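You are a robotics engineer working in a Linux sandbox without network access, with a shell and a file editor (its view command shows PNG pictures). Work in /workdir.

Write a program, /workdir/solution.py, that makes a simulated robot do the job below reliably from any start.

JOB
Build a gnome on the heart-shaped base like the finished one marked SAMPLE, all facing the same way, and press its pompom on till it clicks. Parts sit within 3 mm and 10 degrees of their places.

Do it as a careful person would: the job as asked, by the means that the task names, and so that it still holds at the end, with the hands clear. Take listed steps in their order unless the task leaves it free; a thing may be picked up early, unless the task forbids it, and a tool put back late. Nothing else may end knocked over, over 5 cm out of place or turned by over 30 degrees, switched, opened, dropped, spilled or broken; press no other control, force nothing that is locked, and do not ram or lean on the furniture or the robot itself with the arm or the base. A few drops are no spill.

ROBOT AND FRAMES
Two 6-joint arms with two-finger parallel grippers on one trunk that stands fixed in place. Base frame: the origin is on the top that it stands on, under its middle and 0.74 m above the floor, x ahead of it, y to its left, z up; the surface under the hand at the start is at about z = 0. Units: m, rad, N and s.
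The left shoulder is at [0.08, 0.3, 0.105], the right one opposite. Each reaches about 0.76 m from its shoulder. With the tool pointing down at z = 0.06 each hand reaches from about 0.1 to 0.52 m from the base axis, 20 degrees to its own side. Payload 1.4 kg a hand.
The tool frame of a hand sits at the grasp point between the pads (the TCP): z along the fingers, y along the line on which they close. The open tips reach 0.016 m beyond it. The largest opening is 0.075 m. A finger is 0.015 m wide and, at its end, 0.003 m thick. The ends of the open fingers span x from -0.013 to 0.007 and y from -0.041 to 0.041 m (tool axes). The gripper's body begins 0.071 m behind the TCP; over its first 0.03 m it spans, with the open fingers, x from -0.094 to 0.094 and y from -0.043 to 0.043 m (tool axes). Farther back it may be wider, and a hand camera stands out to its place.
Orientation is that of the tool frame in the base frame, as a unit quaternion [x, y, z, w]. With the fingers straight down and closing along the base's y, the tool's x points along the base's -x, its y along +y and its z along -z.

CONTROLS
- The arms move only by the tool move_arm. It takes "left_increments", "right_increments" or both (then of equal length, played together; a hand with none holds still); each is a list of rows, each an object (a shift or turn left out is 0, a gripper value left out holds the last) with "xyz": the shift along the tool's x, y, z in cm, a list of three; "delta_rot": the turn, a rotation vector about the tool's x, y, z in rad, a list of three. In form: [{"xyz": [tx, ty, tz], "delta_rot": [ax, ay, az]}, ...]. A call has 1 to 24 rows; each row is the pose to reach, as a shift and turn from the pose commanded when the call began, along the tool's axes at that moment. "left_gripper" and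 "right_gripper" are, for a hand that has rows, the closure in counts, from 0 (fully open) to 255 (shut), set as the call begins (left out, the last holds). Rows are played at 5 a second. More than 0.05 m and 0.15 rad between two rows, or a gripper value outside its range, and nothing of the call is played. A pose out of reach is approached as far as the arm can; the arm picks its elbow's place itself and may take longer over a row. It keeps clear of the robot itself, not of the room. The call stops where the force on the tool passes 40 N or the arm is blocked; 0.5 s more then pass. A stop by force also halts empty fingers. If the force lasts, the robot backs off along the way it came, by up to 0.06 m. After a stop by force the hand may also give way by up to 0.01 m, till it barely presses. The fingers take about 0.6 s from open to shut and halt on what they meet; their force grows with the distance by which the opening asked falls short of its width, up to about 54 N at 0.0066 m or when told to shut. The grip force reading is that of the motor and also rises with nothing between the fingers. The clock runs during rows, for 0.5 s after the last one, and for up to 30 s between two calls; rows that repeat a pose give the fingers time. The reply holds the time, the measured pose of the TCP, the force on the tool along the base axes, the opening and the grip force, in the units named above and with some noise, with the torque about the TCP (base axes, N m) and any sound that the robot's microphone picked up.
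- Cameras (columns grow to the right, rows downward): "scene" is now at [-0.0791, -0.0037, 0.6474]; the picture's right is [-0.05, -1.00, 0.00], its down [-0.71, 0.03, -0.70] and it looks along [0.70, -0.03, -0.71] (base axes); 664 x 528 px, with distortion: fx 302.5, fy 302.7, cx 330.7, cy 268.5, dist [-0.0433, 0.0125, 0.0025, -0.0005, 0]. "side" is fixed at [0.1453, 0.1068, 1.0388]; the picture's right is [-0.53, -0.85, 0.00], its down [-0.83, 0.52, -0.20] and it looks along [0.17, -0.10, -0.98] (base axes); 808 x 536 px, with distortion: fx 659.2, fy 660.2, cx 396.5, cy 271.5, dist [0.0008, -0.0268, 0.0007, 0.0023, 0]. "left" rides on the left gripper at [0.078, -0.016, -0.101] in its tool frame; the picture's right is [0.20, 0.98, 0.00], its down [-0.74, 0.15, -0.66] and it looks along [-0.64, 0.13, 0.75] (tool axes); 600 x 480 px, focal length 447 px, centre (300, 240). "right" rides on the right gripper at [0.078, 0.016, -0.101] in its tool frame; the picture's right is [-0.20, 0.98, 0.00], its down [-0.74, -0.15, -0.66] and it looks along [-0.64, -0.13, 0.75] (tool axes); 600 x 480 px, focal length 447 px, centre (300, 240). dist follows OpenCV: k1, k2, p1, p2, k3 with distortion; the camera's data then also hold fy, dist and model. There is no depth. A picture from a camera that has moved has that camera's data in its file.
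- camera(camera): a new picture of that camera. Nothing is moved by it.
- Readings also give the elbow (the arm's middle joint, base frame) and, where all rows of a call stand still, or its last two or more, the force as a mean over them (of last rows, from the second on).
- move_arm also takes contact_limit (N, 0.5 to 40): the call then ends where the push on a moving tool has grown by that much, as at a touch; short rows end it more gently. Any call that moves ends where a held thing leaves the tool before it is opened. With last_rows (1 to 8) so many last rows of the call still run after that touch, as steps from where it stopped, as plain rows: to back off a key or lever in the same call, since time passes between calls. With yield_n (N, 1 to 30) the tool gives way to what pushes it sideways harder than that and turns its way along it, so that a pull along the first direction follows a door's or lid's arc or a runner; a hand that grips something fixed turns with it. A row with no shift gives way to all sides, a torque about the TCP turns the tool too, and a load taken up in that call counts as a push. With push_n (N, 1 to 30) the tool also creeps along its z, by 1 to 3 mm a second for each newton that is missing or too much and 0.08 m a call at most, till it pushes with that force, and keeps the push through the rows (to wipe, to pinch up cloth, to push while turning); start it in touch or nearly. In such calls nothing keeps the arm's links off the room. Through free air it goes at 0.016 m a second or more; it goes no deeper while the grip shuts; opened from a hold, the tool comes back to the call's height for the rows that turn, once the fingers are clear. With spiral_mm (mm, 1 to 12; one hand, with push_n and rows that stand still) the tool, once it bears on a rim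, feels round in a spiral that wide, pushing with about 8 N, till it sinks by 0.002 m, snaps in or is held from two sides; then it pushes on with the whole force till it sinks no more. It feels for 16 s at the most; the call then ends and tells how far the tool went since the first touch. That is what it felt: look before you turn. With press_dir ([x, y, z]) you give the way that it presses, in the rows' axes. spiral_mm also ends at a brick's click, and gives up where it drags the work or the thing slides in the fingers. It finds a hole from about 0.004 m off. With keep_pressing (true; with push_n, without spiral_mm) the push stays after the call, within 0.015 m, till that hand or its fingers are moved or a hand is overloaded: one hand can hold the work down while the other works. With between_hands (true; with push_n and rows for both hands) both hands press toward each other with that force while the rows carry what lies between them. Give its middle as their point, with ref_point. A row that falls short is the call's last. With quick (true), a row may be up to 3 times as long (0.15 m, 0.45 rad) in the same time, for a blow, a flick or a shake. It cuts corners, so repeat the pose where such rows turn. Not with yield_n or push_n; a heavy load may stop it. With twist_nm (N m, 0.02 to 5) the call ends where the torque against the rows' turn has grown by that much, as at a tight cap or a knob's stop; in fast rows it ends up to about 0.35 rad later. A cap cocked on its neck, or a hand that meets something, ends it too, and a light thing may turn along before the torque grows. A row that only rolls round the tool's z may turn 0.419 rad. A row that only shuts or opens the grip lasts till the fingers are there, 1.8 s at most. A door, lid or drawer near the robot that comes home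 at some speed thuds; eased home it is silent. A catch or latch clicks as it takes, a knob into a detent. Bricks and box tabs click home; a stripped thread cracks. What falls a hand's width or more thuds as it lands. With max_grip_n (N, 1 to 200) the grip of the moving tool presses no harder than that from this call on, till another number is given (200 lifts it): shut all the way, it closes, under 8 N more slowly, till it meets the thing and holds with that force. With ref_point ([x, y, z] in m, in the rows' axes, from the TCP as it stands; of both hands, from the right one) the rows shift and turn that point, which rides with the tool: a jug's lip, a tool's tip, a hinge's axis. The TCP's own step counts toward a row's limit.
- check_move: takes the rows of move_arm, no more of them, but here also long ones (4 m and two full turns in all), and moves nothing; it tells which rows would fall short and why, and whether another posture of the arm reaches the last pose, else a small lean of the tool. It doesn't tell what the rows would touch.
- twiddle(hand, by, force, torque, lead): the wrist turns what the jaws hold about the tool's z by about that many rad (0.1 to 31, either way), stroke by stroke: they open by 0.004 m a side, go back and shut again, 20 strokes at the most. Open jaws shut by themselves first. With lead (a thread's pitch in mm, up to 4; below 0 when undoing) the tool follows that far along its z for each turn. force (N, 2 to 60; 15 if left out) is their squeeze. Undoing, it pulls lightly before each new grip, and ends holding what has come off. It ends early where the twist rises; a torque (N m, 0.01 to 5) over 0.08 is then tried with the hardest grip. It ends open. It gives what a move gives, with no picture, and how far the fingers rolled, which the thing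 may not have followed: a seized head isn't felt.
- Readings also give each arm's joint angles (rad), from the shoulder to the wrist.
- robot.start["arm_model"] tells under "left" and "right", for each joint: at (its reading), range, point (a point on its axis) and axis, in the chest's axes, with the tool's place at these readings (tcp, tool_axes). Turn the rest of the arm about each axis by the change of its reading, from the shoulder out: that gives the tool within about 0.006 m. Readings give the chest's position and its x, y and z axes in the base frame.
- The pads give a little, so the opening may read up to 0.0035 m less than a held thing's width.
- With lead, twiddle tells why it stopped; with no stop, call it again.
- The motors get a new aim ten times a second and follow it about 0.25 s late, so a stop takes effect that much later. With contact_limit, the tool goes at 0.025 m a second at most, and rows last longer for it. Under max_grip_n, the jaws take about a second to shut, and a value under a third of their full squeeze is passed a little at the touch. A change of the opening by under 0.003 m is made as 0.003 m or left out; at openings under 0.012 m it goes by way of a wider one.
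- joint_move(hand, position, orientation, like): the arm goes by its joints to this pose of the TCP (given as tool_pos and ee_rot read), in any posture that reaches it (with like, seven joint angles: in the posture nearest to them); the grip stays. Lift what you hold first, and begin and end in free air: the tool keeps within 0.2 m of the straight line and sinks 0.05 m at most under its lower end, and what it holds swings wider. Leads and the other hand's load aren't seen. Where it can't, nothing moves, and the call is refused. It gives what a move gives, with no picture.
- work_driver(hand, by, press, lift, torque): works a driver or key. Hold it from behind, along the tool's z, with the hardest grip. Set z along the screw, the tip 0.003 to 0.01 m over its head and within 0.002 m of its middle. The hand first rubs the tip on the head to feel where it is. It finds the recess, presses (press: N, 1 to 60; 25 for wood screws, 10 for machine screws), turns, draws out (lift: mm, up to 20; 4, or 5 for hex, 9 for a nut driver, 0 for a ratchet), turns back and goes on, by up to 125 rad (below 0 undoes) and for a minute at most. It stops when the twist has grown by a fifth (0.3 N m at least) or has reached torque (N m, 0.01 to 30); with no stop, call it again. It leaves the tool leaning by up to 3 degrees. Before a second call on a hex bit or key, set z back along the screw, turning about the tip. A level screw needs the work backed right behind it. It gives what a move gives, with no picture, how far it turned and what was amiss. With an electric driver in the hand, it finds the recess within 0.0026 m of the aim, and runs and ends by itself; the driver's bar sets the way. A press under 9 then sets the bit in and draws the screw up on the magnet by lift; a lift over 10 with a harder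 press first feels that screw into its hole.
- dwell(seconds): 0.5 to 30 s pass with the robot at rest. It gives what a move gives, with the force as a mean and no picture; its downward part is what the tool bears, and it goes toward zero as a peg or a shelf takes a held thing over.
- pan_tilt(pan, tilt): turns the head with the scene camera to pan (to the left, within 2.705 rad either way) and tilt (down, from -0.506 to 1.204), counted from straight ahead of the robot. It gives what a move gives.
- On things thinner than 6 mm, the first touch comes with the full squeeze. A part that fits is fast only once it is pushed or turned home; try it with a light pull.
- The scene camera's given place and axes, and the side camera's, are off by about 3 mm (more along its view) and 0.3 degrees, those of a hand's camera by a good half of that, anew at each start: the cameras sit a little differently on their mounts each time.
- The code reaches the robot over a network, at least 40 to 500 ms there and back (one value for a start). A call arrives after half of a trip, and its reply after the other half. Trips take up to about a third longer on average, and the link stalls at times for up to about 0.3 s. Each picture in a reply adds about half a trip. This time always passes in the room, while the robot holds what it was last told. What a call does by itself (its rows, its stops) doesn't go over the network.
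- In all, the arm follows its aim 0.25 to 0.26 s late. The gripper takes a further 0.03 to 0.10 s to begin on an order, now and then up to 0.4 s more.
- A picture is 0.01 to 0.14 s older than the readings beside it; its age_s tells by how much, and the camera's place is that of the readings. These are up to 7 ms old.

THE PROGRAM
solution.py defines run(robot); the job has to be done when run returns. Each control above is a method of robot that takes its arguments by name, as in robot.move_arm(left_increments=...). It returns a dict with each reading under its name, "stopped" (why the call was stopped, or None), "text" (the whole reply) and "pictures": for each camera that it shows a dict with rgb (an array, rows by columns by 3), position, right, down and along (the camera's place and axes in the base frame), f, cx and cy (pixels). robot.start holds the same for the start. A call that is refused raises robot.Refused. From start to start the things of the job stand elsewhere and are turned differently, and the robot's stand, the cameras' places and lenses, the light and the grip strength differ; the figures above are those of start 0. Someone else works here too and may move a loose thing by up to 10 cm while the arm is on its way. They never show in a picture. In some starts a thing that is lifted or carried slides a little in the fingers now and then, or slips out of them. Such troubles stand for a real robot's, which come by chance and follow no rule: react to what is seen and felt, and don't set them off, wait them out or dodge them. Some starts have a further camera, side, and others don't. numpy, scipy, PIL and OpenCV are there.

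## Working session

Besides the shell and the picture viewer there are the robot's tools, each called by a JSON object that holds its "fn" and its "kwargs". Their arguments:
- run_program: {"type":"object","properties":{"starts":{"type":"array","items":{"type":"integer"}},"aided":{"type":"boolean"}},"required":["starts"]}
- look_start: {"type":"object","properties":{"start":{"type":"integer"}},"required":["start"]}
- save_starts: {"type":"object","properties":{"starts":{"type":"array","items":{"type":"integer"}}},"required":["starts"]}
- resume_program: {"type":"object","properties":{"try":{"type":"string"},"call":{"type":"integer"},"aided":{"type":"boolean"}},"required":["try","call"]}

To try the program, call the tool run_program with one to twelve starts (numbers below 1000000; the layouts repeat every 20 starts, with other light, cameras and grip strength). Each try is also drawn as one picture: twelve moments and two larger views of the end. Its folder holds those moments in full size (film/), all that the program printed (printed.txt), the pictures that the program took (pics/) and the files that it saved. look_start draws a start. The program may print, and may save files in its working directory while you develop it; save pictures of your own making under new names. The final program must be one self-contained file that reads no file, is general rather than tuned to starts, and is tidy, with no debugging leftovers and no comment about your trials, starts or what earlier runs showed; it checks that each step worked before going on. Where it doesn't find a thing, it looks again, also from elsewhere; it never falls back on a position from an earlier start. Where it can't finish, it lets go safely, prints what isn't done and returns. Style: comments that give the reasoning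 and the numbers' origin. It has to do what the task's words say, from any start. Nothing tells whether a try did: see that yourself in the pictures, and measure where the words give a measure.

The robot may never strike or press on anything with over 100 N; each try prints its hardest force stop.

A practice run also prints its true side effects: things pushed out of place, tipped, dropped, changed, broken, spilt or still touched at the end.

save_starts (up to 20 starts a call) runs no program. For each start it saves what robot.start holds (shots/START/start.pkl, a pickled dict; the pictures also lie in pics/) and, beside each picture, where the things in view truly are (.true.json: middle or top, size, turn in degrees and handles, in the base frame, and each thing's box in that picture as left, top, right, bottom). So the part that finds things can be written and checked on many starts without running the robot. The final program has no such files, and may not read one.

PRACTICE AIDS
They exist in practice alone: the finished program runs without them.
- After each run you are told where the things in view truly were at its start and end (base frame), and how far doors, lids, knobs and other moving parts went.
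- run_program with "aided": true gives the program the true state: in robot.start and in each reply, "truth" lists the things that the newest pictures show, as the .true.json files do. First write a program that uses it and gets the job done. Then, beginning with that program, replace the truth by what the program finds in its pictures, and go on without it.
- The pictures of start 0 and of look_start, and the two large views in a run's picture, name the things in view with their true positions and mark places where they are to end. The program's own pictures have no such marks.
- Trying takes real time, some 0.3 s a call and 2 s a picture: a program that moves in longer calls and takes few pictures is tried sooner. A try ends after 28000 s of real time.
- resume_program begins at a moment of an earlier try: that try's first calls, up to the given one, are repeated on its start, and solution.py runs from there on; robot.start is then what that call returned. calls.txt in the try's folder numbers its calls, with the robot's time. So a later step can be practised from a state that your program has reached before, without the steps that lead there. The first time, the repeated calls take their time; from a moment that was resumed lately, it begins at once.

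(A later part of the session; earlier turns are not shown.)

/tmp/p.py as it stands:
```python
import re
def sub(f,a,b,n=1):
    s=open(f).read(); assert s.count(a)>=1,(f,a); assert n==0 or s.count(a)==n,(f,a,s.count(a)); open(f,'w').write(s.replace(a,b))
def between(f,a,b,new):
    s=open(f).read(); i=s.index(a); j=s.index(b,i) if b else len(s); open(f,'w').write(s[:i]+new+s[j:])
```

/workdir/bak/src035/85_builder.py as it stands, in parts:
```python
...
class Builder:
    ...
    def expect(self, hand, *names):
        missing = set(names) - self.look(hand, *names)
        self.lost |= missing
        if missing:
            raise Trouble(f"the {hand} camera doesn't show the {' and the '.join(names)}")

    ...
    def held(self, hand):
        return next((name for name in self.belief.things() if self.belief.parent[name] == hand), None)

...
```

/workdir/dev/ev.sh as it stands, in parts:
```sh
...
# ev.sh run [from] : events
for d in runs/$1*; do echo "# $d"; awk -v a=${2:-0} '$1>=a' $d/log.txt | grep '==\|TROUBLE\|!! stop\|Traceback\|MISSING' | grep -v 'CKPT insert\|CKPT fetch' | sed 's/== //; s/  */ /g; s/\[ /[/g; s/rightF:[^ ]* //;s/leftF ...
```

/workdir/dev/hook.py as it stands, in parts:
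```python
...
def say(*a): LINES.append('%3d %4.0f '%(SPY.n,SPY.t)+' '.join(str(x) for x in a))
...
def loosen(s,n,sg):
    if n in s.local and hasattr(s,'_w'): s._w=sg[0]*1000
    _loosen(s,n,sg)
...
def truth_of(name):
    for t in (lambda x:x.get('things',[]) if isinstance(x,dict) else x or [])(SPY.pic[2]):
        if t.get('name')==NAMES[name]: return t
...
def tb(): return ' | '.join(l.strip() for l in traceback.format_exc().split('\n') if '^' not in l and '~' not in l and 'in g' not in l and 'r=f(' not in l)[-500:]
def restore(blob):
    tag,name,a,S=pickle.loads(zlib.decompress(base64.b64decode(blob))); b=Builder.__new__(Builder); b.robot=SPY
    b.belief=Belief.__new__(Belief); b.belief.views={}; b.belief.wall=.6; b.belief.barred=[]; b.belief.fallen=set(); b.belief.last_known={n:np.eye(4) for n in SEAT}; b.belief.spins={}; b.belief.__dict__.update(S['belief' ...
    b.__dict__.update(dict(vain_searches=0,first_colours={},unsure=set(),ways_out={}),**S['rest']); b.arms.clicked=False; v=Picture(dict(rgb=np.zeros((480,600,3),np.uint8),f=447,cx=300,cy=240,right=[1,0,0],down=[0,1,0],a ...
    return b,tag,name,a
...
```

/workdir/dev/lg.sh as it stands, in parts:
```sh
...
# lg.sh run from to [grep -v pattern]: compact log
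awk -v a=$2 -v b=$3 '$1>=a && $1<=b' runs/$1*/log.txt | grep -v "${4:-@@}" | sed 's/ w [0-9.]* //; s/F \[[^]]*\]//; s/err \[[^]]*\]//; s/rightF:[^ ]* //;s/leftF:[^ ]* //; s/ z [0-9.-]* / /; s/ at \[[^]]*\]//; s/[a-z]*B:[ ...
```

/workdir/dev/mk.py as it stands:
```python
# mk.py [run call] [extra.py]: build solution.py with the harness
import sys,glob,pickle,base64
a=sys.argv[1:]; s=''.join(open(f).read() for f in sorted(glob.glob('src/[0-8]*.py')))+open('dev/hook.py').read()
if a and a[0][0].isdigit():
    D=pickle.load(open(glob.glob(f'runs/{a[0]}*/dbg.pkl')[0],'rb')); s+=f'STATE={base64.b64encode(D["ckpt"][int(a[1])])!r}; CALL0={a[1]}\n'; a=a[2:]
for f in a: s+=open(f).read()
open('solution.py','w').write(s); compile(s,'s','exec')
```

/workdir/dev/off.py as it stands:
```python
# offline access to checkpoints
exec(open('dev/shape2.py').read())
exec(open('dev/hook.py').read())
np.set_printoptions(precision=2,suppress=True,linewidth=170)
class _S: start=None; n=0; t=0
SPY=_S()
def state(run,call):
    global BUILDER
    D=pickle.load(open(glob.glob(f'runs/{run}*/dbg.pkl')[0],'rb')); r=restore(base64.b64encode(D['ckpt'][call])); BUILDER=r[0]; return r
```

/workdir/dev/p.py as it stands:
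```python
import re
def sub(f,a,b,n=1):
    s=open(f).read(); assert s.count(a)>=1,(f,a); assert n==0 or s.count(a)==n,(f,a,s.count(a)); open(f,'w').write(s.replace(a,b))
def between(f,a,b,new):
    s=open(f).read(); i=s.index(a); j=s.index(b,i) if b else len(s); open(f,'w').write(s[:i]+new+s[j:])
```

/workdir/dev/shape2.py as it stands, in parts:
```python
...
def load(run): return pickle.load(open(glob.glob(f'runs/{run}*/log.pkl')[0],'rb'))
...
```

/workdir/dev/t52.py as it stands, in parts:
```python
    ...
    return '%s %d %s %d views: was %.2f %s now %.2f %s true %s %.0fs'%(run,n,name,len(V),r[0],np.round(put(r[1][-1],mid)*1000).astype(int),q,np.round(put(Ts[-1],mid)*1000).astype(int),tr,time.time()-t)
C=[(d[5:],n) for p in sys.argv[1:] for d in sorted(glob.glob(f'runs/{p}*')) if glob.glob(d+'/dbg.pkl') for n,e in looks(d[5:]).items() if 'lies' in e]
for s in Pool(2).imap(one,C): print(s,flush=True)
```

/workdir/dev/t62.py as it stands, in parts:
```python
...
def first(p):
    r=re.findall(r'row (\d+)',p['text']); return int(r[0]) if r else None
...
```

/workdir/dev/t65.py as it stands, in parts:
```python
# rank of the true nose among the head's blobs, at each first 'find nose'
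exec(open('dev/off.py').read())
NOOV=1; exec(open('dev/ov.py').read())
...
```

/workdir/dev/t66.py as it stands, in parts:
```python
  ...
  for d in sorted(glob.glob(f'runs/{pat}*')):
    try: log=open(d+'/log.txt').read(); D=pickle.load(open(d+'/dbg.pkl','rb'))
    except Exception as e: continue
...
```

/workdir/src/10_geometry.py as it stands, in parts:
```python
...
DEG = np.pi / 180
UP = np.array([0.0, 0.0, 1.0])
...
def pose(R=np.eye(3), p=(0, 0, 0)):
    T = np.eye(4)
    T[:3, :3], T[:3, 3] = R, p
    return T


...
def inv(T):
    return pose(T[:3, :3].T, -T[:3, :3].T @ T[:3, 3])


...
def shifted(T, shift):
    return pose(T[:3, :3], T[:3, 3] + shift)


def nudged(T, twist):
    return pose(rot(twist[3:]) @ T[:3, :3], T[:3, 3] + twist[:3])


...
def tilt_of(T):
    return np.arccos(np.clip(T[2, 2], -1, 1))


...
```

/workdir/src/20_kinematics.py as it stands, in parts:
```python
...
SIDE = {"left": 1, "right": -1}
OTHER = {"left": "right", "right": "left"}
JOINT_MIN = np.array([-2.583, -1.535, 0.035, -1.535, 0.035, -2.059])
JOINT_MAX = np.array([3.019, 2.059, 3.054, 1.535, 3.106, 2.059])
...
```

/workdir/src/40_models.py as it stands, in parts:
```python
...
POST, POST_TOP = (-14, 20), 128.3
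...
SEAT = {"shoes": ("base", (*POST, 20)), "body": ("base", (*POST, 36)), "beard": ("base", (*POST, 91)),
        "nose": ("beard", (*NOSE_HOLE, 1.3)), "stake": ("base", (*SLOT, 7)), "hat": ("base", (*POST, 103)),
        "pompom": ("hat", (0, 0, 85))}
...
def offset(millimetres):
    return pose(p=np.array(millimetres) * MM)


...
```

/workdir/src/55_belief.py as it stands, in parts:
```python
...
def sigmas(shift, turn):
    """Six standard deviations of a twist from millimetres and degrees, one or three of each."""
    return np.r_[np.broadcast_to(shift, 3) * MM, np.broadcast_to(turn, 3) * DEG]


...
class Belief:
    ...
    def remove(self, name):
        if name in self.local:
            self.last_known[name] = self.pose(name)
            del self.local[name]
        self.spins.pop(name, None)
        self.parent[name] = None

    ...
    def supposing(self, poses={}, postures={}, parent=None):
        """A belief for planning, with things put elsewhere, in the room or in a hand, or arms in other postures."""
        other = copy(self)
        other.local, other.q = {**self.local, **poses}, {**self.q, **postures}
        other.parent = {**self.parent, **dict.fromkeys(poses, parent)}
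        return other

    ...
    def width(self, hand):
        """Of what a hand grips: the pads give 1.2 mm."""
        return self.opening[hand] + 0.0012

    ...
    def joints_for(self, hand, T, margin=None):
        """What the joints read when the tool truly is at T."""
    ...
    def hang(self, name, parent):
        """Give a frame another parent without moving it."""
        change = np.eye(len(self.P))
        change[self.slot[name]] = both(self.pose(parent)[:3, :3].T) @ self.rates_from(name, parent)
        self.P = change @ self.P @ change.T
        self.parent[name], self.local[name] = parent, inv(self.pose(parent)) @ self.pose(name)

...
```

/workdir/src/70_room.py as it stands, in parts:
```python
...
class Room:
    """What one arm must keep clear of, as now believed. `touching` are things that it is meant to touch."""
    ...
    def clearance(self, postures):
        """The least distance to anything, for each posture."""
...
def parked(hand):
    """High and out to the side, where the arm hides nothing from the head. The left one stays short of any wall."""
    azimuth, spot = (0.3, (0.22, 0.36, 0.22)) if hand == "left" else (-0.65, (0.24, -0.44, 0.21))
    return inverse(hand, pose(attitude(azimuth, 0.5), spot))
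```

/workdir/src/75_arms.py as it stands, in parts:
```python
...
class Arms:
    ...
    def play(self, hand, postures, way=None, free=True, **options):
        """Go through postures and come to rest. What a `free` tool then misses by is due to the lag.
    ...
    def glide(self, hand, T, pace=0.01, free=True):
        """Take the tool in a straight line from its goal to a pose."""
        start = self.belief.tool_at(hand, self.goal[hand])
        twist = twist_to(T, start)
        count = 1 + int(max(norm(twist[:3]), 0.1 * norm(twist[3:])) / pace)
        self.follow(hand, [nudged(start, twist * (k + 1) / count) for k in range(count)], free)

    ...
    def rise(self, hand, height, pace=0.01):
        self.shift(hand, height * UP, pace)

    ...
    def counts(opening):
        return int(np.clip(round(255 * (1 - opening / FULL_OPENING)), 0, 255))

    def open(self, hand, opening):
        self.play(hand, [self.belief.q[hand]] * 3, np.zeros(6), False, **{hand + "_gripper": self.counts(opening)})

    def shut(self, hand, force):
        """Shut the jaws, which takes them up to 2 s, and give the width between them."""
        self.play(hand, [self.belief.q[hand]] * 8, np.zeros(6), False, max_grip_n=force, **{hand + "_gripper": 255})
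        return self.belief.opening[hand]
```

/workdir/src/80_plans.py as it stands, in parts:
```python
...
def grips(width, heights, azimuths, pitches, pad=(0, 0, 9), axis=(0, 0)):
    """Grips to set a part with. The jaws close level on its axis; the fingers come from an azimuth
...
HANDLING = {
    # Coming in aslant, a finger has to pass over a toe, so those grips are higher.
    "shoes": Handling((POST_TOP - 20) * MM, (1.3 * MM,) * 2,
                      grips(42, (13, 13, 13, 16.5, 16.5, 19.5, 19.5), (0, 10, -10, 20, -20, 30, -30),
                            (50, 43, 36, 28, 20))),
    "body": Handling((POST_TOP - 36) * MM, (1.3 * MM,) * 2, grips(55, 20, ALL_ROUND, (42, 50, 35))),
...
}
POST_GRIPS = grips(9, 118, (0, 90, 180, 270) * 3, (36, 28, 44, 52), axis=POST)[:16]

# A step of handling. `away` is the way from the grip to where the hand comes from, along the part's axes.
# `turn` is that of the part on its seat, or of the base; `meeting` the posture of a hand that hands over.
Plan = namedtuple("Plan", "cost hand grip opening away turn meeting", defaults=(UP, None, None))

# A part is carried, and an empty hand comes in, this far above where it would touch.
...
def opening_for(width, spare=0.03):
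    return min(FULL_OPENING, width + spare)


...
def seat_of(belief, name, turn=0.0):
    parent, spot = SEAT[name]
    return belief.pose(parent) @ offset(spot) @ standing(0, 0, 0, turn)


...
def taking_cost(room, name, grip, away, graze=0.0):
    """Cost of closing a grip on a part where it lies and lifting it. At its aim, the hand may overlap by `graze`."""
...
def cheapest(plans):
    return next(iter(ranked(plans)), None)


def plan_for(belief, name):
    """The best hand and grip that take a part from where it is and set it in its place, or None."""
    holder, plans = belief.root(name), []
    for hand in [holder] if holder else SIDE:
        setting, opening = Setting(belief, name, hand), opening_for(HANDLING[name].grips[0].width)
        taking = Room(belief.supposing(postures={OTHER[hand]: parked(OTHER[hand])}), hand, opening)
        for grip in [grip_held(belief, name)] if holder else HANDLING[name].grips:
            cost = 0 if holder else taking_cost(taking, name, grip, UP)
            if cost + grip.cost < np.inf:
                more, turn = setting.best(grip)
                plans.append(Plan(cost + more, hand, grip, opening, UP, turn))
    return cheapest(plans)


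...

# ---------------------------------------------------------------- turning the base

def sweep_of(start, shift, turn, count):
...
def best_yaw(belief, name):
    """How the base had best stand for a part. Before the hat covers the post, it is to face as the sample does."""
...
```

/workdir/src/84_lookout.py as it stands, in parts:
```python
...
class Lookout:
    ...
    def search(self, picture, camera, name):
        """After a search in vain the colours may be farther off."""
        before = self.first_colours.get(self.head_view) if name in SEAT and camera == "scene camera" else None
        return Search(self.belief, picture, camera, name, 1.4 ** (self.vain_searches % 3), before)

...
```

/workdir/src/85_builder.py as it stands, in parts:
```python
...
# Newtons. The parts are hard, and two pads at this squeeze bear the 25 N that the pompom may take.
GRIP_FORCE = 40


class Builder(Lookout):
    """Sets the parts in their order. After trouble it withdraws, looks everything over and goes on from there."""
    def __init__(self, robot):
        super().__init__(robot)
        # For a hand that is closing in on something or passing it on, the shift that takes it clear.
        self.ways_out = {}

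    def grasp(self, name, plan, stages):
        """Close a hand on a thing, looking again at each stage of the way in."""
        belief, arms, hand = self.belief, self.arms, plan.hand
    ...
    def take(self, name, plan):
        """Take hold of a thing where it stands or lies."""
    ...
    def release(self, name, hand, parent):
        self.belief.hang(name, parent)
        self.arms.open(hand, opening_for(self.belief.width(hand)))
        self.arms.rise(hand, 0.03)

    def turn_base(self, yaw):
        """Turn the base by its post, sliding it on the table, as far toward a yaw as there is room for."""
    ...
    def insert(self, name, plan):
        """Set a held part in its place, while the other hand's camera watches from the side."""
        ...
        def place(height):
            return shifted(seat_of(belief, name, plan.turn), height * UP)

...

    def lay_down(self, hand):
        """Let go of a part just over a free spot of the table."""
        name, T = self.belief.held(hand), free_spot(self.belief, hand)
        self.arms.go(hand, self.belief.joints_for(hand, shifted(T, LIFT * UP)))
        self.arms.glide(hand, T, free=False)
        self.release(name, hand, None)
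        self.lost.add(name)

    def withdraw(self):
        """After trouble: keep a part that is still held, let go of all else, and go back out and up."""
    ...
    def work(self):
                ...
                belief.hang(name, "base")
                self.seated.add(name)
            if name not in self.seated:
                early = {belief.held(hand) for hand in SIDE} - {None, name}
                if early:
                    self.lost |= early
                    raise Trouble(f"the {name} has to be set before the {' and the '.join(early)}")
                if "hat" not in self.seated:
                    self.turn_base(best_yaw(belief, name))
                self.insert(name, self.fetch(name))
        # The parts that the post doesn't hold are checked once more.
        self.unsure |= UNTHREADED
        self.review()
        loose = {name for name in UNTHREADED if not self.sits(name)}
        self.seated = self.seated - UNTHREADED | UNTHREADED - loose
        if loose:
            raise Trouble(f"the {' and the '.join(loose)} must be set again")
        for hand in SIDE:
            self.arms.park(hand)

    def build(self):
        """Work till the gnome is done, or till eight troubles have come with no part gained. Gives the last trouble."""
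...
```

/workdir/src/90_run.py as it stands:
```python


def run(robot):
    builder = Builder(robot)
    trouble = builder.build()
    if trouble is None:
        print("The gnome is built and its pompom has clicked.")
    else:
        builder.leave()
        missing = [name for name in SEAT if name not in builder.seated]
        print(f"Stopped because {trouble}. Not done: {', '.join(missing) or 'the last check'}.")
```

```bash
cd /workdir && cp -r src bak/src057 && python3 - <<'E'
import sys; sys.path.insert(0,'dev')
from p import sub
f='src/80_plans.py'
sub(f,'''def plan_for(belief, name):
    """The best hand and grip that take a part from where it is and set it in its place, or None."""''',
'''def plan_for(belief, name, spare=0.03):
    """The best hand and grip that take a part from where it is and set it in its place, or None."""''')
sub(f,"opening_for(HANDLING[name].grips[0].width)\n        taking","opening_for(HANDLING[name].grips[0].width, spare)\n        taking")
f='src/85_builder.py'
sub(f,'''GRIP_FORCE = 40
''','''GRIP_FORCE = 40
# The stake's heart stands 16 mm from the gnome, so the jaws open only this much wider than it there.
BESIDE_GNOME = 0.011
''')
sub(f,'''        self.ways_out = {}

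''','''        self.ways_out = {}
        self.straightenings = 0

''')
sub(f,'''        self.belief.hang(name, parent)
        self.arms.open(hand, opening_for(self.belief.width(hand)))
        self.arms.rise(hand, 0.03)
''','''        arms, width = self.arms, self.belief.width(hand)
        self.belief.hang(name, parent)
        if name == "stake" and parent:
            # On its foot of 4 mm it topples at the least jerk, so the grip is eased off first.
            arms.shut(hand, 3)
            arms.open(hand, width + 0.004)
            arms.open(hand, opening_for(width, BESIDE_GNOME))
        else:
            arms.open(hand, opening_for(width))
        arms.rise(hand, 0.03)
''')
sub(f,'''    def lay_down(self, hand):''','''    def stake_leans(self):
        """The slot's play lets the stake topple by 4 degrees, which takes its middle 3 mm out of place."""
        return "stake" in self.seated and tilt_of(self.belief.local["stake"]) > 2 * DEG

    def straighten_stake(self):
        """Take a leaning stake by its heart and, leaving it in its slot, stand it upright on its flat foot."""
        belief = self.belief
        while self.stake_leans() and self.straightenings < 4 and not any(belief.held(hand) for hand in SIDE):
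            plan = plan_for(belief, "stake", BESIDE_GNOME)
            if plan is None:
                return
            self.straightenings += 1
            self.take("stake", plan)
            self.seated.remove("stake")
            self.arms.glide(plan.hand, seat_of(belief, "stake") @ inv(belief.local["stake"]), 0.003, free=False)
            self.release("stake", plan.hand, "base")
            belief.place("stake", "base", offset(SEAT["stake"][1]), sigmas((0.3, 0.3, 0.2), (3, 0.5, 2)))
            belief.loosen("base", sigmas((1, 1, 0), (0, 0, 1)))
            self.seated.add("stake")
            self.expect(plan.hand, "stake")

    def lay_down(self, hand):''')
sub(f,'''                    self.turn_base(best_yaw(belief, name))
''','''                    self.turn_base(best_yaw(belief, name))
                self.straighten_stake()
''')
sub(f,'''must be set again")
''','''must be set again")
        self.straighten_stake()
''')
f='src/90_run.py'
sub(f,'''        print("The gnome is built and its pompom has clicked.")
''','''        print("The gnome is built and its pompom has clicked.")
        if builder.stake_leans():
            print("Not done: the stake still leans in its slot.")
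''')
sub('dev/hook.py',"unsure=set(),ways_out={})","unsure=set(),ways_out={},straightenings=0)")
E
cat > dev/t67.py <<'E'
# can the seated stake be regripped with hat and pompom on?
exec(open('dev/off.py').read())
import re,sys
for d in sorted(sum((glob.glob(f'runs/{p}*') for p in sys.argv[1:]),[])):
    try: log=open(d+'/log.txt').read()
    except Exception: continue
    m=re.search(r'^ *(\d+) +\d+ == CKPT fetch pompom',log,re.M)
    if not m: continue
    b=state(d[5:],int(m.group(1)))[0]; B=b.belief; o=[]
    B.place('pompom','base',inv(B.pose('base'))@seat_of(B,'pompom'),sigmas(1,1))
    for lean in (-3.7,3.7):
        B.local['stake']=nudged(offset(SEAT['stake'][1]),np.r_[0,0,0,lean*DEG,0,0])
        p=plan_for(B,'stake',BESIDE_GNOME); o.append('NONE' if p is None else '%s %.1f'%(p.hand[0],p.cost))
    print(d[5:].replace('start',''),int(d.split('start')[1])%20,*o,end=' | ',flush=True)
E
sed -n 1,6p dev/shape2.py | cut -c1-200; timeout 550 python3 dev/t67.py 049 046 039 050
```

```text
import glob,pickle,json,time,re
for f in sorted(glob.glob('src/[1-8]*.py')): exec(open(f).read())
np.set_printoptions(precision=3,suppress=True,linewidth=170)
A=np.array
def load(run): return pickle.load(open(glob.glob(f'runs/{run}*/log.pkl')[0],'rb'))
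def truth(r):
039_32 12 NONE NONE | 039_33 13 NONE NONE | 039_34 14 NONE NONE | 039_35 15 NONE NONE | 039_36 16 NONE NONE | 039_38 18 NONE NONE | 039_39 19 NONE NONE | 046_49 9 NONE NONE | 046_51 11 NONE NONE | 046_52 12 NONE NONE | 046_53 13 NONE NONE | 046_54 14 NONE NONE | 046_56 16 NONE NONE | 046_57 17 NONE NONE | 046_58 18 NONE NONE | 046_59 19 NONE NONE | 049_37 17 NONE NONE | 049_41 1 NONE NONE | 049_50 10 NONE NONE | 049_55 15 NONE NONE | 049_56 16 NONE NONE | 049_60 0 NONE NONE | 049_61 1 NONE NONE | 049_62 2 NONE NONE | 049_63 3 NONE NONE | 049_64 4 NONE NONE | 049_65 5 NONE NONE | 049_66 6 NONE NONE | 050_67 7 NONE NONE | 050_68 8 NONE NONE | 050_70 10 NONE NONE | 050_71 11 NONE NONE | 
```

```bash
cd /workdir && cp bak/src057/80_plans.py src/80_plans.py && python3 - <<'E'
import sys; sys.path.insert(0,'dev')
from p import sub
f='src/80_plans.py'
sub(f,'''axis=POST)[:16]
''','''axis=POST)[:16]
# Once the hat is on, the gripper has room at the stake only from the side, pinching the heart's outer lobe.
LOBE_GRIPS = grips(4.2, 89, (90,), (30, 22, 38, 14, 46), axis=(17, 0))
# The stake's heart stands 16 mm from the gnome, so the jaws open only this much wider than their grip there.
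BESIDE_GNOME = 0.011
''')
sub(f,'''# ---------------------------------------------------------------- turning the base
''','''def plan_straightening(belief):
    """The best hand and grip for the stake as it stands in its slot, by the heart's edges if possible; or None."""
    plans = []
    for hand, grip in product(SIDE, HANDLING["stake"].grips + LOBE_GRIPS):
        opening = opening_for(grip.width, BESIDE_GNOME)
        room = Room(belief.supposing(postures={OTHER[hand]: parked(OTHER[hand])}), hand, opening)
        plans.append(Plan(grip.cost + (grip.width < 0.01) + taking_cost(room, "stake", grip, UP), hand, grip, opening))
    return cheapest(plans)


# ---------------------------------------------------------------- turning the base
''')
f='src/85_builder.py'
sub(f,'''# The stake's heart stands 16 mm from the gnome, so the jaws open only this much wider than it there.
BESIDE_GNOME = 0.011
''','')
sub(f,'plan_for(belief, "stake", BESIDE_GNOME)','plan_straightening(belief)')
sub('dev/t67.py',"plan_for(B,'stake',BESIDE_GNOME)","plan_straightening(B)")
sub('dev/t67.py',"'%s %.1f'%(p.hand[0],p.cost)","'%s%.1f/%.0f'%(p.hand[0],p.cost,np.arccos(-p.grip.pose[2,2])/DEG)")
E
python3 - <<'E'
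import glob
for f in sorted(glob.glob('/workdir/src/[0-8]*.py')): exec(open(f).read())
print(LOBE_GRIPS[0].pose.round(3))
E
timeout 550 python3 dev/t67.py 049 046 039 050
```

```text
[[ 0.866 -0.    -0.5    0.022]
 [-0.    -1.     0.    -0.   ]
 [-0.5    0.    -0.866  0.097]
 [ 0.     0.     0.     1.   ]]
039_32 12 r5.5/30 r5.3/30 | 039_33 13 r5.3/30 r5.2/30 | 039_34 14 r5.1/30 r5.0/30 | 039_35 15 r5.3/30 r5.2/30 | 039_36 16 NONE r5.6/30 | 039_38 18 NONE r6.2/22 | 039_39 19 r5.3/30 r5.3/30 | 046_49 9 r5.2/30 r5.1/30 | 046_51 11 r5.3/30 r5.2/30 | 046_52 12 r5.3/30 r5.2/30 | 046_53 13 r5.3/30 r5.2/30 | 046_54 14 r5.1/30 r5.0/30 | 046_56 16 NONE r5.8/30 | 046_57 17 r5.8/30 r5.3/30 | 046_58 18 NONE NONE | 046_59 19 r5.3/30 r5.3/30 | 049_37 17 r5.7/30 r5.3/30 | 049_41 1 r5.6/30 r5.3/30 | 049_50 10 r5.3/30 r5.3/30 | 049_55 15 r5.3/30 r5.2/30 | 049_56 16 NONE r5.7/30 | 049_60 0 r5.3/30 r5.2/30 | 049_61 1 r5.6/30 r5.3/30 | 049_62 2 r5.6/30 r5.3/30 | 049_63 3 r5.9/30 r5.3/30 | 049_64 4 NONE r5.8/30 | 049_65 5 NONE r5.4/30 | 049_66 6 r5.2/30 r5.2/30 | 050_67 7 r5.3/30 r5.2/30 | 050_68 8 r5.2/30 r5.1/30 | 050_70 10 r5.4/30 r5.3/30 | 050_71 11 r5.3/30 r5.2/30 | 
```

```bash
cd /workdir && python3 - <<'E'
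import sys; sys.path.insert(0,'dev')
from p import sub
sub('src/80_plans.py',"grip.cost + (grip.width < 0.01) + taking_cost","grip.cost + taking_cost")
E
cat > dev/t68.py <<'E'
exec(open('dev/off.py').read())
import re,sys
for d in ['046_start58','049_start56','049_start64','049_start65','049_start60']:
    log=open(f'runs/{d}/log.txt').read(); m=re.search(r'^ *(\d+) +\d+ == CKPT fetch pompom',log,re.M)
    b=state(d,int(m.group(1)))[0]; B=b.belief
    B.place('pompom','base',inv(B.pose('base'))@seat_of(B,'pompom'),sigmas(1,1))
    B.local['stake']=nudged(offset(SEAT['stake'][1]),np.r_[0,0,0,-3.7*DEG,0,0]); T=B.pose('stake'); o=[]
    room=Room(B.supposing(postures={'left':parked('left')}),'right',.0152)
    for p in (0,6,14,18,22,26,30,38):
        g=grips(4.2,89,(90,),(p,),axis=(17,0))[0]
        Q=[B.joints_for('right',shifted(T@g.pose,h*UP)) for h in (0,.02,.04)]; Q=np.array(Q)
        sp=np.minimum(Q-JOINT_MIN,JOINT_MAX-Q).min(0)
        o.append('%d: j%d %.2f c%.0f'%(p,sp.argmin(),sp.min(),room.clearance(Q).min()*1000))
    print(d,T[:2,3],*o,sep=' | ')
E
python3 dev/t68.py
```

```text
046_start58 | [ 0.41 -0.09] | 0: j3 -0.23 c-24 | 6: j3 -0.23 c-17 | 14: j3 -0.24 c-8 | 18: j3 -0.24 c-1 | 22: j3 -0.25 c4 | 26: j3 -0.27 c4 | 30: j3 -0.28 c4 | 38: j3 -0.32 c4
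049_start56 | [ 0.40 -0.20] | 0: j3 -0.05 c-24 | 6: j3 -0.04 c-17 | 14: j3 -0.03 c-8 | 18: j3 -0.02 c-1 | 22: j3 -0.03 c4 | 26: j3 -0.03 c4 | 30: j3 -0.03 c4 | 38: j3 -0.06 c4
049_start64 | [ 0.41 -0.17] | 0: j3 -0.10 c-24 | 6: j3 -0.09 c-17 | 14: j3 -0.08 c-8 | 18: j3 -0.08 c-1 | 22: j3 -0.08 c4 | 26: j3 -0.09 c4 | 30: j3 -0.09 c4 | 38: j3 -0.12 c4
049_start65 | [ 0.37 -0.11] | 0: j3 -0.01 c-24 | 6: j3 0.01 c-17 | 14: j3 0.02 c-7 | 18: j3 0.03 c-0 | 22: j3 0.03 c4 | 26: j3 0.03 c4 | 30: j3 0.02 c4 | 38: j3 0.00 c4
049_start60 | [ 0.37 -0.16] | 0: j3 -0.01 c-24 | 6: j3 0.07 c-17 | 14: j3 0.17 c-7 | 18: j3 0.21 c-0 | 22: j3 0.26 c4 | 26: j3 0.30 c4 | 30: j3 0.35 c4 | 38: j3 0.43 c4
```

```bash
cd /workdir && python3 - <<'E'
import sys; sys.path.insert(0,'dev')
from p import between
between('src/80_plans.py','def plan_straightening','# ---------------------------------------------------------------- turning the base','''def plan_straightening(belief):
    """The best hand and grip for the stake in its slot, both as it leans and as it is to stand; or None."""
    plans = []
    for hand, grip in product(SIDE, HANDLING["stake"].grips + LOBE_GRIPS):
        opening = opening_for(grip.width, BESIDE_GNOME)
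        rooms = [Room(belief.supposing({"stake": T}, {OTHER[hand]: parked(OTHER[hand])}), hand, opening)
                 for T in (belief.pose("stake"), seat_of(belief, "stake"))]
        plans.append(Plan(grip.cost + max(taking_cost(room, "stake", grip, UP) for room in rooms), hand, grip, opening))
    return cheapest(plans)


''')
E
cat > dev/s_lean2.py <<'E'
# leave the stake leaning on purpose, then let the program straighten it
def script(b,tag,name,a):
    B,A=b.belief,b.arms
    for k in range(ROUNDS):
        try:
            if k:
                plan=plan_straightening(B); hand=plan.hand; b.take('stake',plan); b.seated.discard('stake'); lean=np.r_[0,0,0,(-1)**k*3*DEG,0,0]
                A.glide(hand,B.pose('base')@nudged(offset(SEAT['stake'][1]),lean)@inv(B.local['stake']),0.003,free=False); b.release('stake',hand,'base')
                B.place('stake','base',nudged(offset(SEAT['stake'][1]),lean),sigmas((0.3,0.3,0.2),(3,0.5,2))); B.loosen('base',sigmas((1,1,0),(0,0,1))); b.seated.add('stake'); b.expect(hand,'stake')
            t0='%.1f/%s'%(tilt_of(B.local['stake'])/DEG,truth_of('stake')['tilt'] if SPY.pic else -1); b.straightenings=0; b.straighten_stake()
            g=truth_of('base')
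            say('== RESULT from',t0,'tries',b.straightenings,'seen %.1f'%(tilt_of(B.local['stake'])/DEG),'true',truth_of('stake')['tilt'],g and (g['centre'][:2],g['yaw']))
        except Trouble: b.withdraw(); b.seated.add('stake')
    b.straightenings=0; say('== END',b.build())
ROUNDS=10
E
grep 'CKPT fetch pompom' runs/049_start60/log.txt; n=$(grep 'CKPT fetch pompom' runs/049_start60/log.txt | awk '{print $1}'); python3 dev/mk.py 049_start60 $n dev/s_lean2.py; echo $n; timeout 400 python3 dev/t67.py 049 046 039 050
```

```text
400  719 == CKPT fetch pompom
400
039_32 12 r4.5/30 r4.3/30 | 039_33 13 r4.3/30 r4.3/30 | 039_34 14 r4.1/30 r4.1/30 | 039_35 15 r4.3/30 r4.2/30 | 039_36 16 NONE r5.0/30 | 039_38 18 NONE NONE | 039_39 19 r4.3/30 r4.3/30 | 046_49 9 r4.2/30 r4.1/30 | 046_51 11 r4.3/30 r4.2/30 | 046_52 12 r4.3/30 r4.3/30 | 046_53 13 r4.3/30 r4.3/30 | 046_54 14 r4.1/30 r4.1/30 | 046_56 16 NONE r5.2/22 | 046_57 17 r4.8/30 r4.5/30 | 046_58 18 NONE NONE | 046_59 19 r4.3/30 r4.3/30 | 049_37 17 r4.7/30 r4.3/30 | 049_41 1 r4.6/30 r4.3/30 | 049_50 10 r4.3/30 r4.3/30 | 049_55 15 r4.3/30 r4.2/30 | 049_56 16 NONE r5.1/30 | 049_60 0 r4.3/30 r4.3/30 | 049_61 1 r4.6/30 r4.3/30 | 049_62 2 r4.6/30 r4.3/30 | 049_63 3 r4.9/30 r4.5/30 | 049_64 4 NONE NONE | 049_65 5 NONE r4.8/30 | 049_66 6 r4.2/30 r4.2/30 | 050_67 7 r4.3/30 r4.3/30 | 050_68 8 r4.2/30 r4.1/30 | 050_70 10 r4.4/30 r4.3/30 | 050_71 11 r4.3/30 r4.2/30 | 
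```

{"fn": "resume_program", "kwargs": {"try": "049_start60", "call": 400, "aided": true}}

```text
start 60: the program ran to its end; ended at 1446 s after 483 calls; force stops 0; side effects: none; picture: runs/060_start60/film.png
truly, at the start (base frame, m): gnome base middle [0.349, -0.103, 0.064], turned 28.0 degrees; gnome shoe block middle [0.297, 0.305, 0.023], turned -90.0 degrees; gnome body middle [0.395, 0.215, 0.043], turned -90.0 degrees; gnome beard middle [0.395, 0.305, 0.052], turned -90.0 degrees; gnome nose middle [0.325, 0.122, 0.013], turned 130.0 degrees; gnome hat middle [0.391, -0.445, 0.075], turned -91.0 degrees; heart stake middle [0.412, -0.345, 0.054], turned -91.0 degrees; pink pompom middle [0.292, -0.369, 0.04], turned -91.0 degrees; beard board middle [0.345, 0.26, 0.041], turned -90.0 degrees; hat board middle [0.337, -0.39, 0.014], turned -91.0 degrees; sample gnome middle [0.599, -0.162, 0.121], turned -103.0 degrees
truly, at the end (base frame, m): gnome base middle [0.351, -0.102, 0.064], turned -107.0 degrees; gnome shoe block middle [0.36, -0.09, 0.028], turned -107.0 degrees; gnome body middle [0.373, -0.094, 0.064], turned -21.0 degrees; gnome beard middle [0.363, -0.091, 0.074], turned -106.0 degrees; gnome nose middle [0.341, -0.084, 0.105], turned 110.0 degrees; gnome hat middle [0.373, -0.094, 0.15], turned -107.0 degrees; heart stake middle [0.365, -0.161, 0.058], turned -106.0 degrees; pink pompom middle [0.373, -0.094, 0.2], turned -48.0 degrees; hat board middle [0.337, -0.39, 0.014], turned -91.0 degrees; beard board middle [0.344, 0.26, 0.041], turned -90.0 degrees
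883 1446 == END None
```

```bash
cd /workdir && grep 'RESULT\|TROUBLE\|Traceback\|END\|!!' runs/060_start60/log.txt | sed 's/== RESULT//; s/  */ /g' | cut -c1-150; head -24 runs/060_start60/log.txt | sed 's/rightF:[^ ]* //;s/leftF:[^ ]* //; s/[a-z]*B:[^ ]* //g; s/sample:[^ ]* //; s/\(shoes\|body\|beard\|nose\|pompom\):[^ ]* //g; s/  */ /g; s/\[ /[/g; s/err \[[^]]*\]//' | cut -c1-150; cp bak/src057/../../runs/057_start210/solution.py solution.py; md5sum solution.py
```

```text
435 772 from 3.7/-1 tries 2 seen 0.8 true 1 ([0.352, -0.103], -105.0)
488 852 from 3.5/4 tries 2 seen 0.6 true 0 ([0.352, -0.103], -106.0)
522 906 from 3.6/4 tries 1 seen 0.5 true 0 ([0.352, -0.103], -106.0)
578 987 from 2.1/3 tries 2 seen 0.6 true 0 ([0.352, -0.103], -106.0)
628 1061 from 3.8/4 tries 2 seen 0.6 true 1 ([0.352, -0.103], -106.0)
662 1112 from 3.5/4 tries 1 seen 0.7 true 1 ([0.352, -0.103], -106.0)
702 1171 from 3.6/4 tries 1 seen 0.3 true 0 ([0.351, -0.102], -106.0)
740 1227 from 3.4/4 tries 1 seen 0.9 true 1 ([0.351, -0.102], -106.0)
797 1312 from 3.4/3 tries 2 seen 0.4 true 1 ([0.351, -0.102], -106.0)
831 1363 from 3.4/4 tries 1 seen 0.2 true 0 ([0.351, -0.102], -107.0)
873 1425 !! snap
883 1446 == END None
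400 0 == take stake right cost 4.3 w 4 az 90 pitch 30 (world pitch 30) turn None
401 725 move r 14 at [332 -228 152]  F [-3.1, 0.3, -1.4] w 75.0 
402 725 look r stake:0.71/214/1 hat:0.76/85/1 base:0.83/46/0 
403 727 move r 6 at [361 -183 144]  F [-2.7, -2.0, -1.9] w 15.0 
404 727 look r stake:0.57/172/1 base:0.91/79/1 hat:0.75/43/1 
405 729 move r 3 at [361 -181 122]  F [-0.7, -0.7, 0.2] w 15.0 
406 729 look r stake:0.60/194/2 base:0.95/98/0 hat:0.85/24/0 
407 731 move r 2 at [361 -181 110]  F [-0.9, 1.2, 1.3] w 15.0 
408 731 look r stake:0.63/214/1 base:0.90/112/0 
409 733 move r -+.... at [362 -182 106]  F [-0.8, 0.4, 0.5] w 15.0 
410 734 move r -+.... at [362 -182 105]  F [-0.7, 0.1, 1.2] w 15.0 
411 735 move r .+.... at [362 -182 104]  F [-2.1, -0.1, -0.6] w 15.0 
412 738 move r ...... at [362 -182 103]  F [-1.2, 0.1, 0.5] w 4.4 
413 739 move r 3 at [369 -184 103]  F [-3.6, -0.5, 0.8] w 4.4 [stake xy [-0.4 0.4] z 0.3 (entry-12.7) rot [-0.0 0.2 0.2]]
414 741 move r ...... at [370 -184 103]  F [-0.5, -0.4, 0.7] w 4.8 
415 743 move r ...... at [370 -184 103]  F [-1.0, 0.9, -1.5] w 9.7 
416 744 move r ...... at [370 -184 103]  F [-0.8, 1.2, -1.1] w 16.7 
417 746 move r 4 at [370 -184 132]  F [0.7, 0.3, -0.3] w 16.7 
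418 746 look r stake:0.59/202/3 base:0.92/82/1 hat:0.71/33/0 
418 746 == take stake right cost 4.3 w 4 az 90 pitch 30 (world pitch 30) turn None
419 751 move r 9 at [329 -221 151]  F [1.8, 0.5, 1.2] w 74.8 
420 751 look r stake:0.69/230/1 base:0.83/51/0 hat:0.76/43/0 
421 754 move r 9 at [376 -186 143]  F [-2.9, -1.1, -1.6] w 35.9 
422 754 look r stake:0.56/182/1 base:0.93/71/0 hat:0.73/37/0 
b432aaf6effc5ab908d923864ceabd60  solution.py
```

```bash
cd /workdir && python3 - <<'E'
import sys; sys.path.insert(0,'dev')
from p import sub
sub('src/75_arms.py','''    def open(self, hand, opening):
        self.play(hand, [self.belief.q[hand]] * 3, np.zeros(6), False, **{hand + "_gripper": self.counts(opening)})
''','''    def open(self, hand, opening, **options):
        options[hand + "_gripper"] = self.counts(opening)
        self.play(hand, [self.belief.q[hand]] * 3, np.zeros(6), False, **options)
''')
sub('src/85_builder.py','''            # On its foot of 4 mm it topples at the least jerk, so the grip is eased off first.
            arms.shut(hand, 3)
            arms.open(hand, width + 0.004)
            arms.open(hand, opening_for(width, BESIDE_GNOME))
''','''            # On its foot of 4 mm it topples at the least jerk. So the grip is eased off,
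            # and the jaws then pause close beside it while it stops rocking.
            arms.shut(hand, 3)
            arms.open(hand, width + 0.0018)
            arms.open(hand, opening_for(width, BESIDE_GNOME), max_grip_n=GRIP_FORCE)
''')
E
sed -i 's/^ROUNDS=10/ROUNDS=12/' dev/s_lean2.py; python3 dev/mk.py 049_start60 400 dev/s_lean2.py
```

```text
(no output)
```

{"fn": "resume_program", "kwargs": {"try": "049_start60", "call": 400, "aided": true}}

```text
start 60: the program ran to its end; ended at 1688 s after 650 calls; force stops 0; side effects: none; picture: runs/061_start60/film.png
truly, at the start (base frame, m): gnome base middle [0.349, -0.103, 0.064], turned 28.0 degrees; gnome shoe block middle [0.297, 0.305, 0.023], turned -90.0 degrees; gnome body middle [0.395, 0.215, 0.043], turned -90.0 degrees; gnome beard middle [0.395, 0.305, 0.052], turned -90.0 degrees; gnome nose middle [0.325, 0.122, 0.013], turned 130.0 degrees; gnome hat middle [0.391, -0.445, 0.075], turned -91.0 degrees; heart stake middle [0.412, -0.345, 0.054], turned -91.0 degrees; pink pompom middle [0.292, -0.369, 0.04], turned -91.0 degrees; beard board middle [0.345, 0.26, 0.041], turned -90.0 degrees; hat board middle [0.337, -0.39, 0.014], turned -91.0 degrees; sample gnome middle [0.599, -0.162, 0.121], turned -103.0 degrees
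truly, at the end (base frame, m): gnome base middle [0.353, -0.101, 0.064], turned -109.0 degrees; gnome shoe block middle [0.363, -0.09, 0.028], turned -109.0 degrees; gnome body middle [0.375, -0.094, 0.064], turned -23.0 degrees; gnome beard middle [0.365, -0.091, 0.074], turned -109.0 degrees; gnome nose middle [0.344, -0.083, 0.105], turned 108.0 degrees; gnome hat middle [0.375, -0.094, 0.15], turned -110.0 degrees; heart stake middle [0.364, -0.16, 0.058], turned -109.0 degrees; pink pompom middle [0.375, -0.094, 0.2], turned -50.0 degrees; hat board middle [0.337, -0.39, 0.014], turned -91.0 degrees; beard board middle [0.344, 0.26, 0.041], turned -90.0 degrees
1050 1688 == END None
```

```bash
cd /workdir && grep 'RESULT\|TROUBLE\|Traceback\|END\|!!' runs/061_start60/log.txt | sed 's/== RESULT//; s/  */ /g' | cut -c1-150; grep 'move r \.\.\.\.\.\.' runs/061_start60/log.txt | sed 's/.* w //' | tr -d '\n' | cut -c1-400; cp runs/057_start210/solution.py solution.py
```

```text
436 774 from 3.7/-1 tries 2 seen 0.4 true 0 ([0.353, -0.104], -105.0)
478 836 from 3.6/4 tries 1 seen 0.3 true 0 ([0.353, -0.104], -105.0)
512 887 from 3.8/4 tries 1 seen 0.4 true 0 ([0.352, -0.103], -105.0)
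567 972 from 3.4/4 tries 2 seen 0.8 true 1 ([0.353, -0.103], -106.0)
628 1059 from 3.8/4 tries 2 seen 0.7 true 1 ([0.353, -0.103], -107.0)
702 1165 from 3.5/4 tries 3 seen 0.7 true 0 ([0.353, -0.102], -107.0)
761 1249 from 3.7/4 tries 2 seen 0.4 true 0 ([0.353, -0.102], -107.0)
794 1299 from 3.3/4 tries 1 seen 0.6 true 0 ([0.352, -0.102], -108.0)
828 1351 from 3.9/4 tries 1 seen 0.8 true 0 ([0.352, -0.102], -108.0)
864 1402 from 3.1/4 tries 1 seen 0.6 true 0 ([0.352, -0.102], -108.0)
956 1538 from 4.0/4 tries 4 seen 0.5 true 0 ([0.353, -0.101], -109.0)
991 1594 from 3.4/4 tries 1 seen 0.4 true 0 ([0.353, -0.101], -109.0)
1040 1668 !! snap
1050 1688 == END None
4.4 4.8 7.7 16.5 4.4 4.8 7.7 16.5 4.4 4.8 7.7 16.5 4.4 4.8 7.7 16.7 4.4 4.8 7.7 16.7 4.4 4.8 7.7 16.7 4.4 4.8 7.7 16.7 4.4 4.8 7.7 16.7 4.4 4.8 7.7 16.7 4.4 4.8 7.7 16.5 4.4 4.8 7.7 16.5 4.4 4.8 7.7 16.7 4.4 4.8 7.7 16.7 4.4 4.8 7.7 16.7 4.2 4.8 7.7 16.7 4.4 4.8 7.7 16.5 4.4 4.8 7.7 16.5 4.4 4.8 7.7 16.5 4.2 4.8 7.7 16.7 4.4 4.8 7.7 16.5 4.4 4.8 7.7 16.7 4.4 4.8 7.7 16.5 4.4 4.8 7.7 16.7 4.4 4.8 7
```

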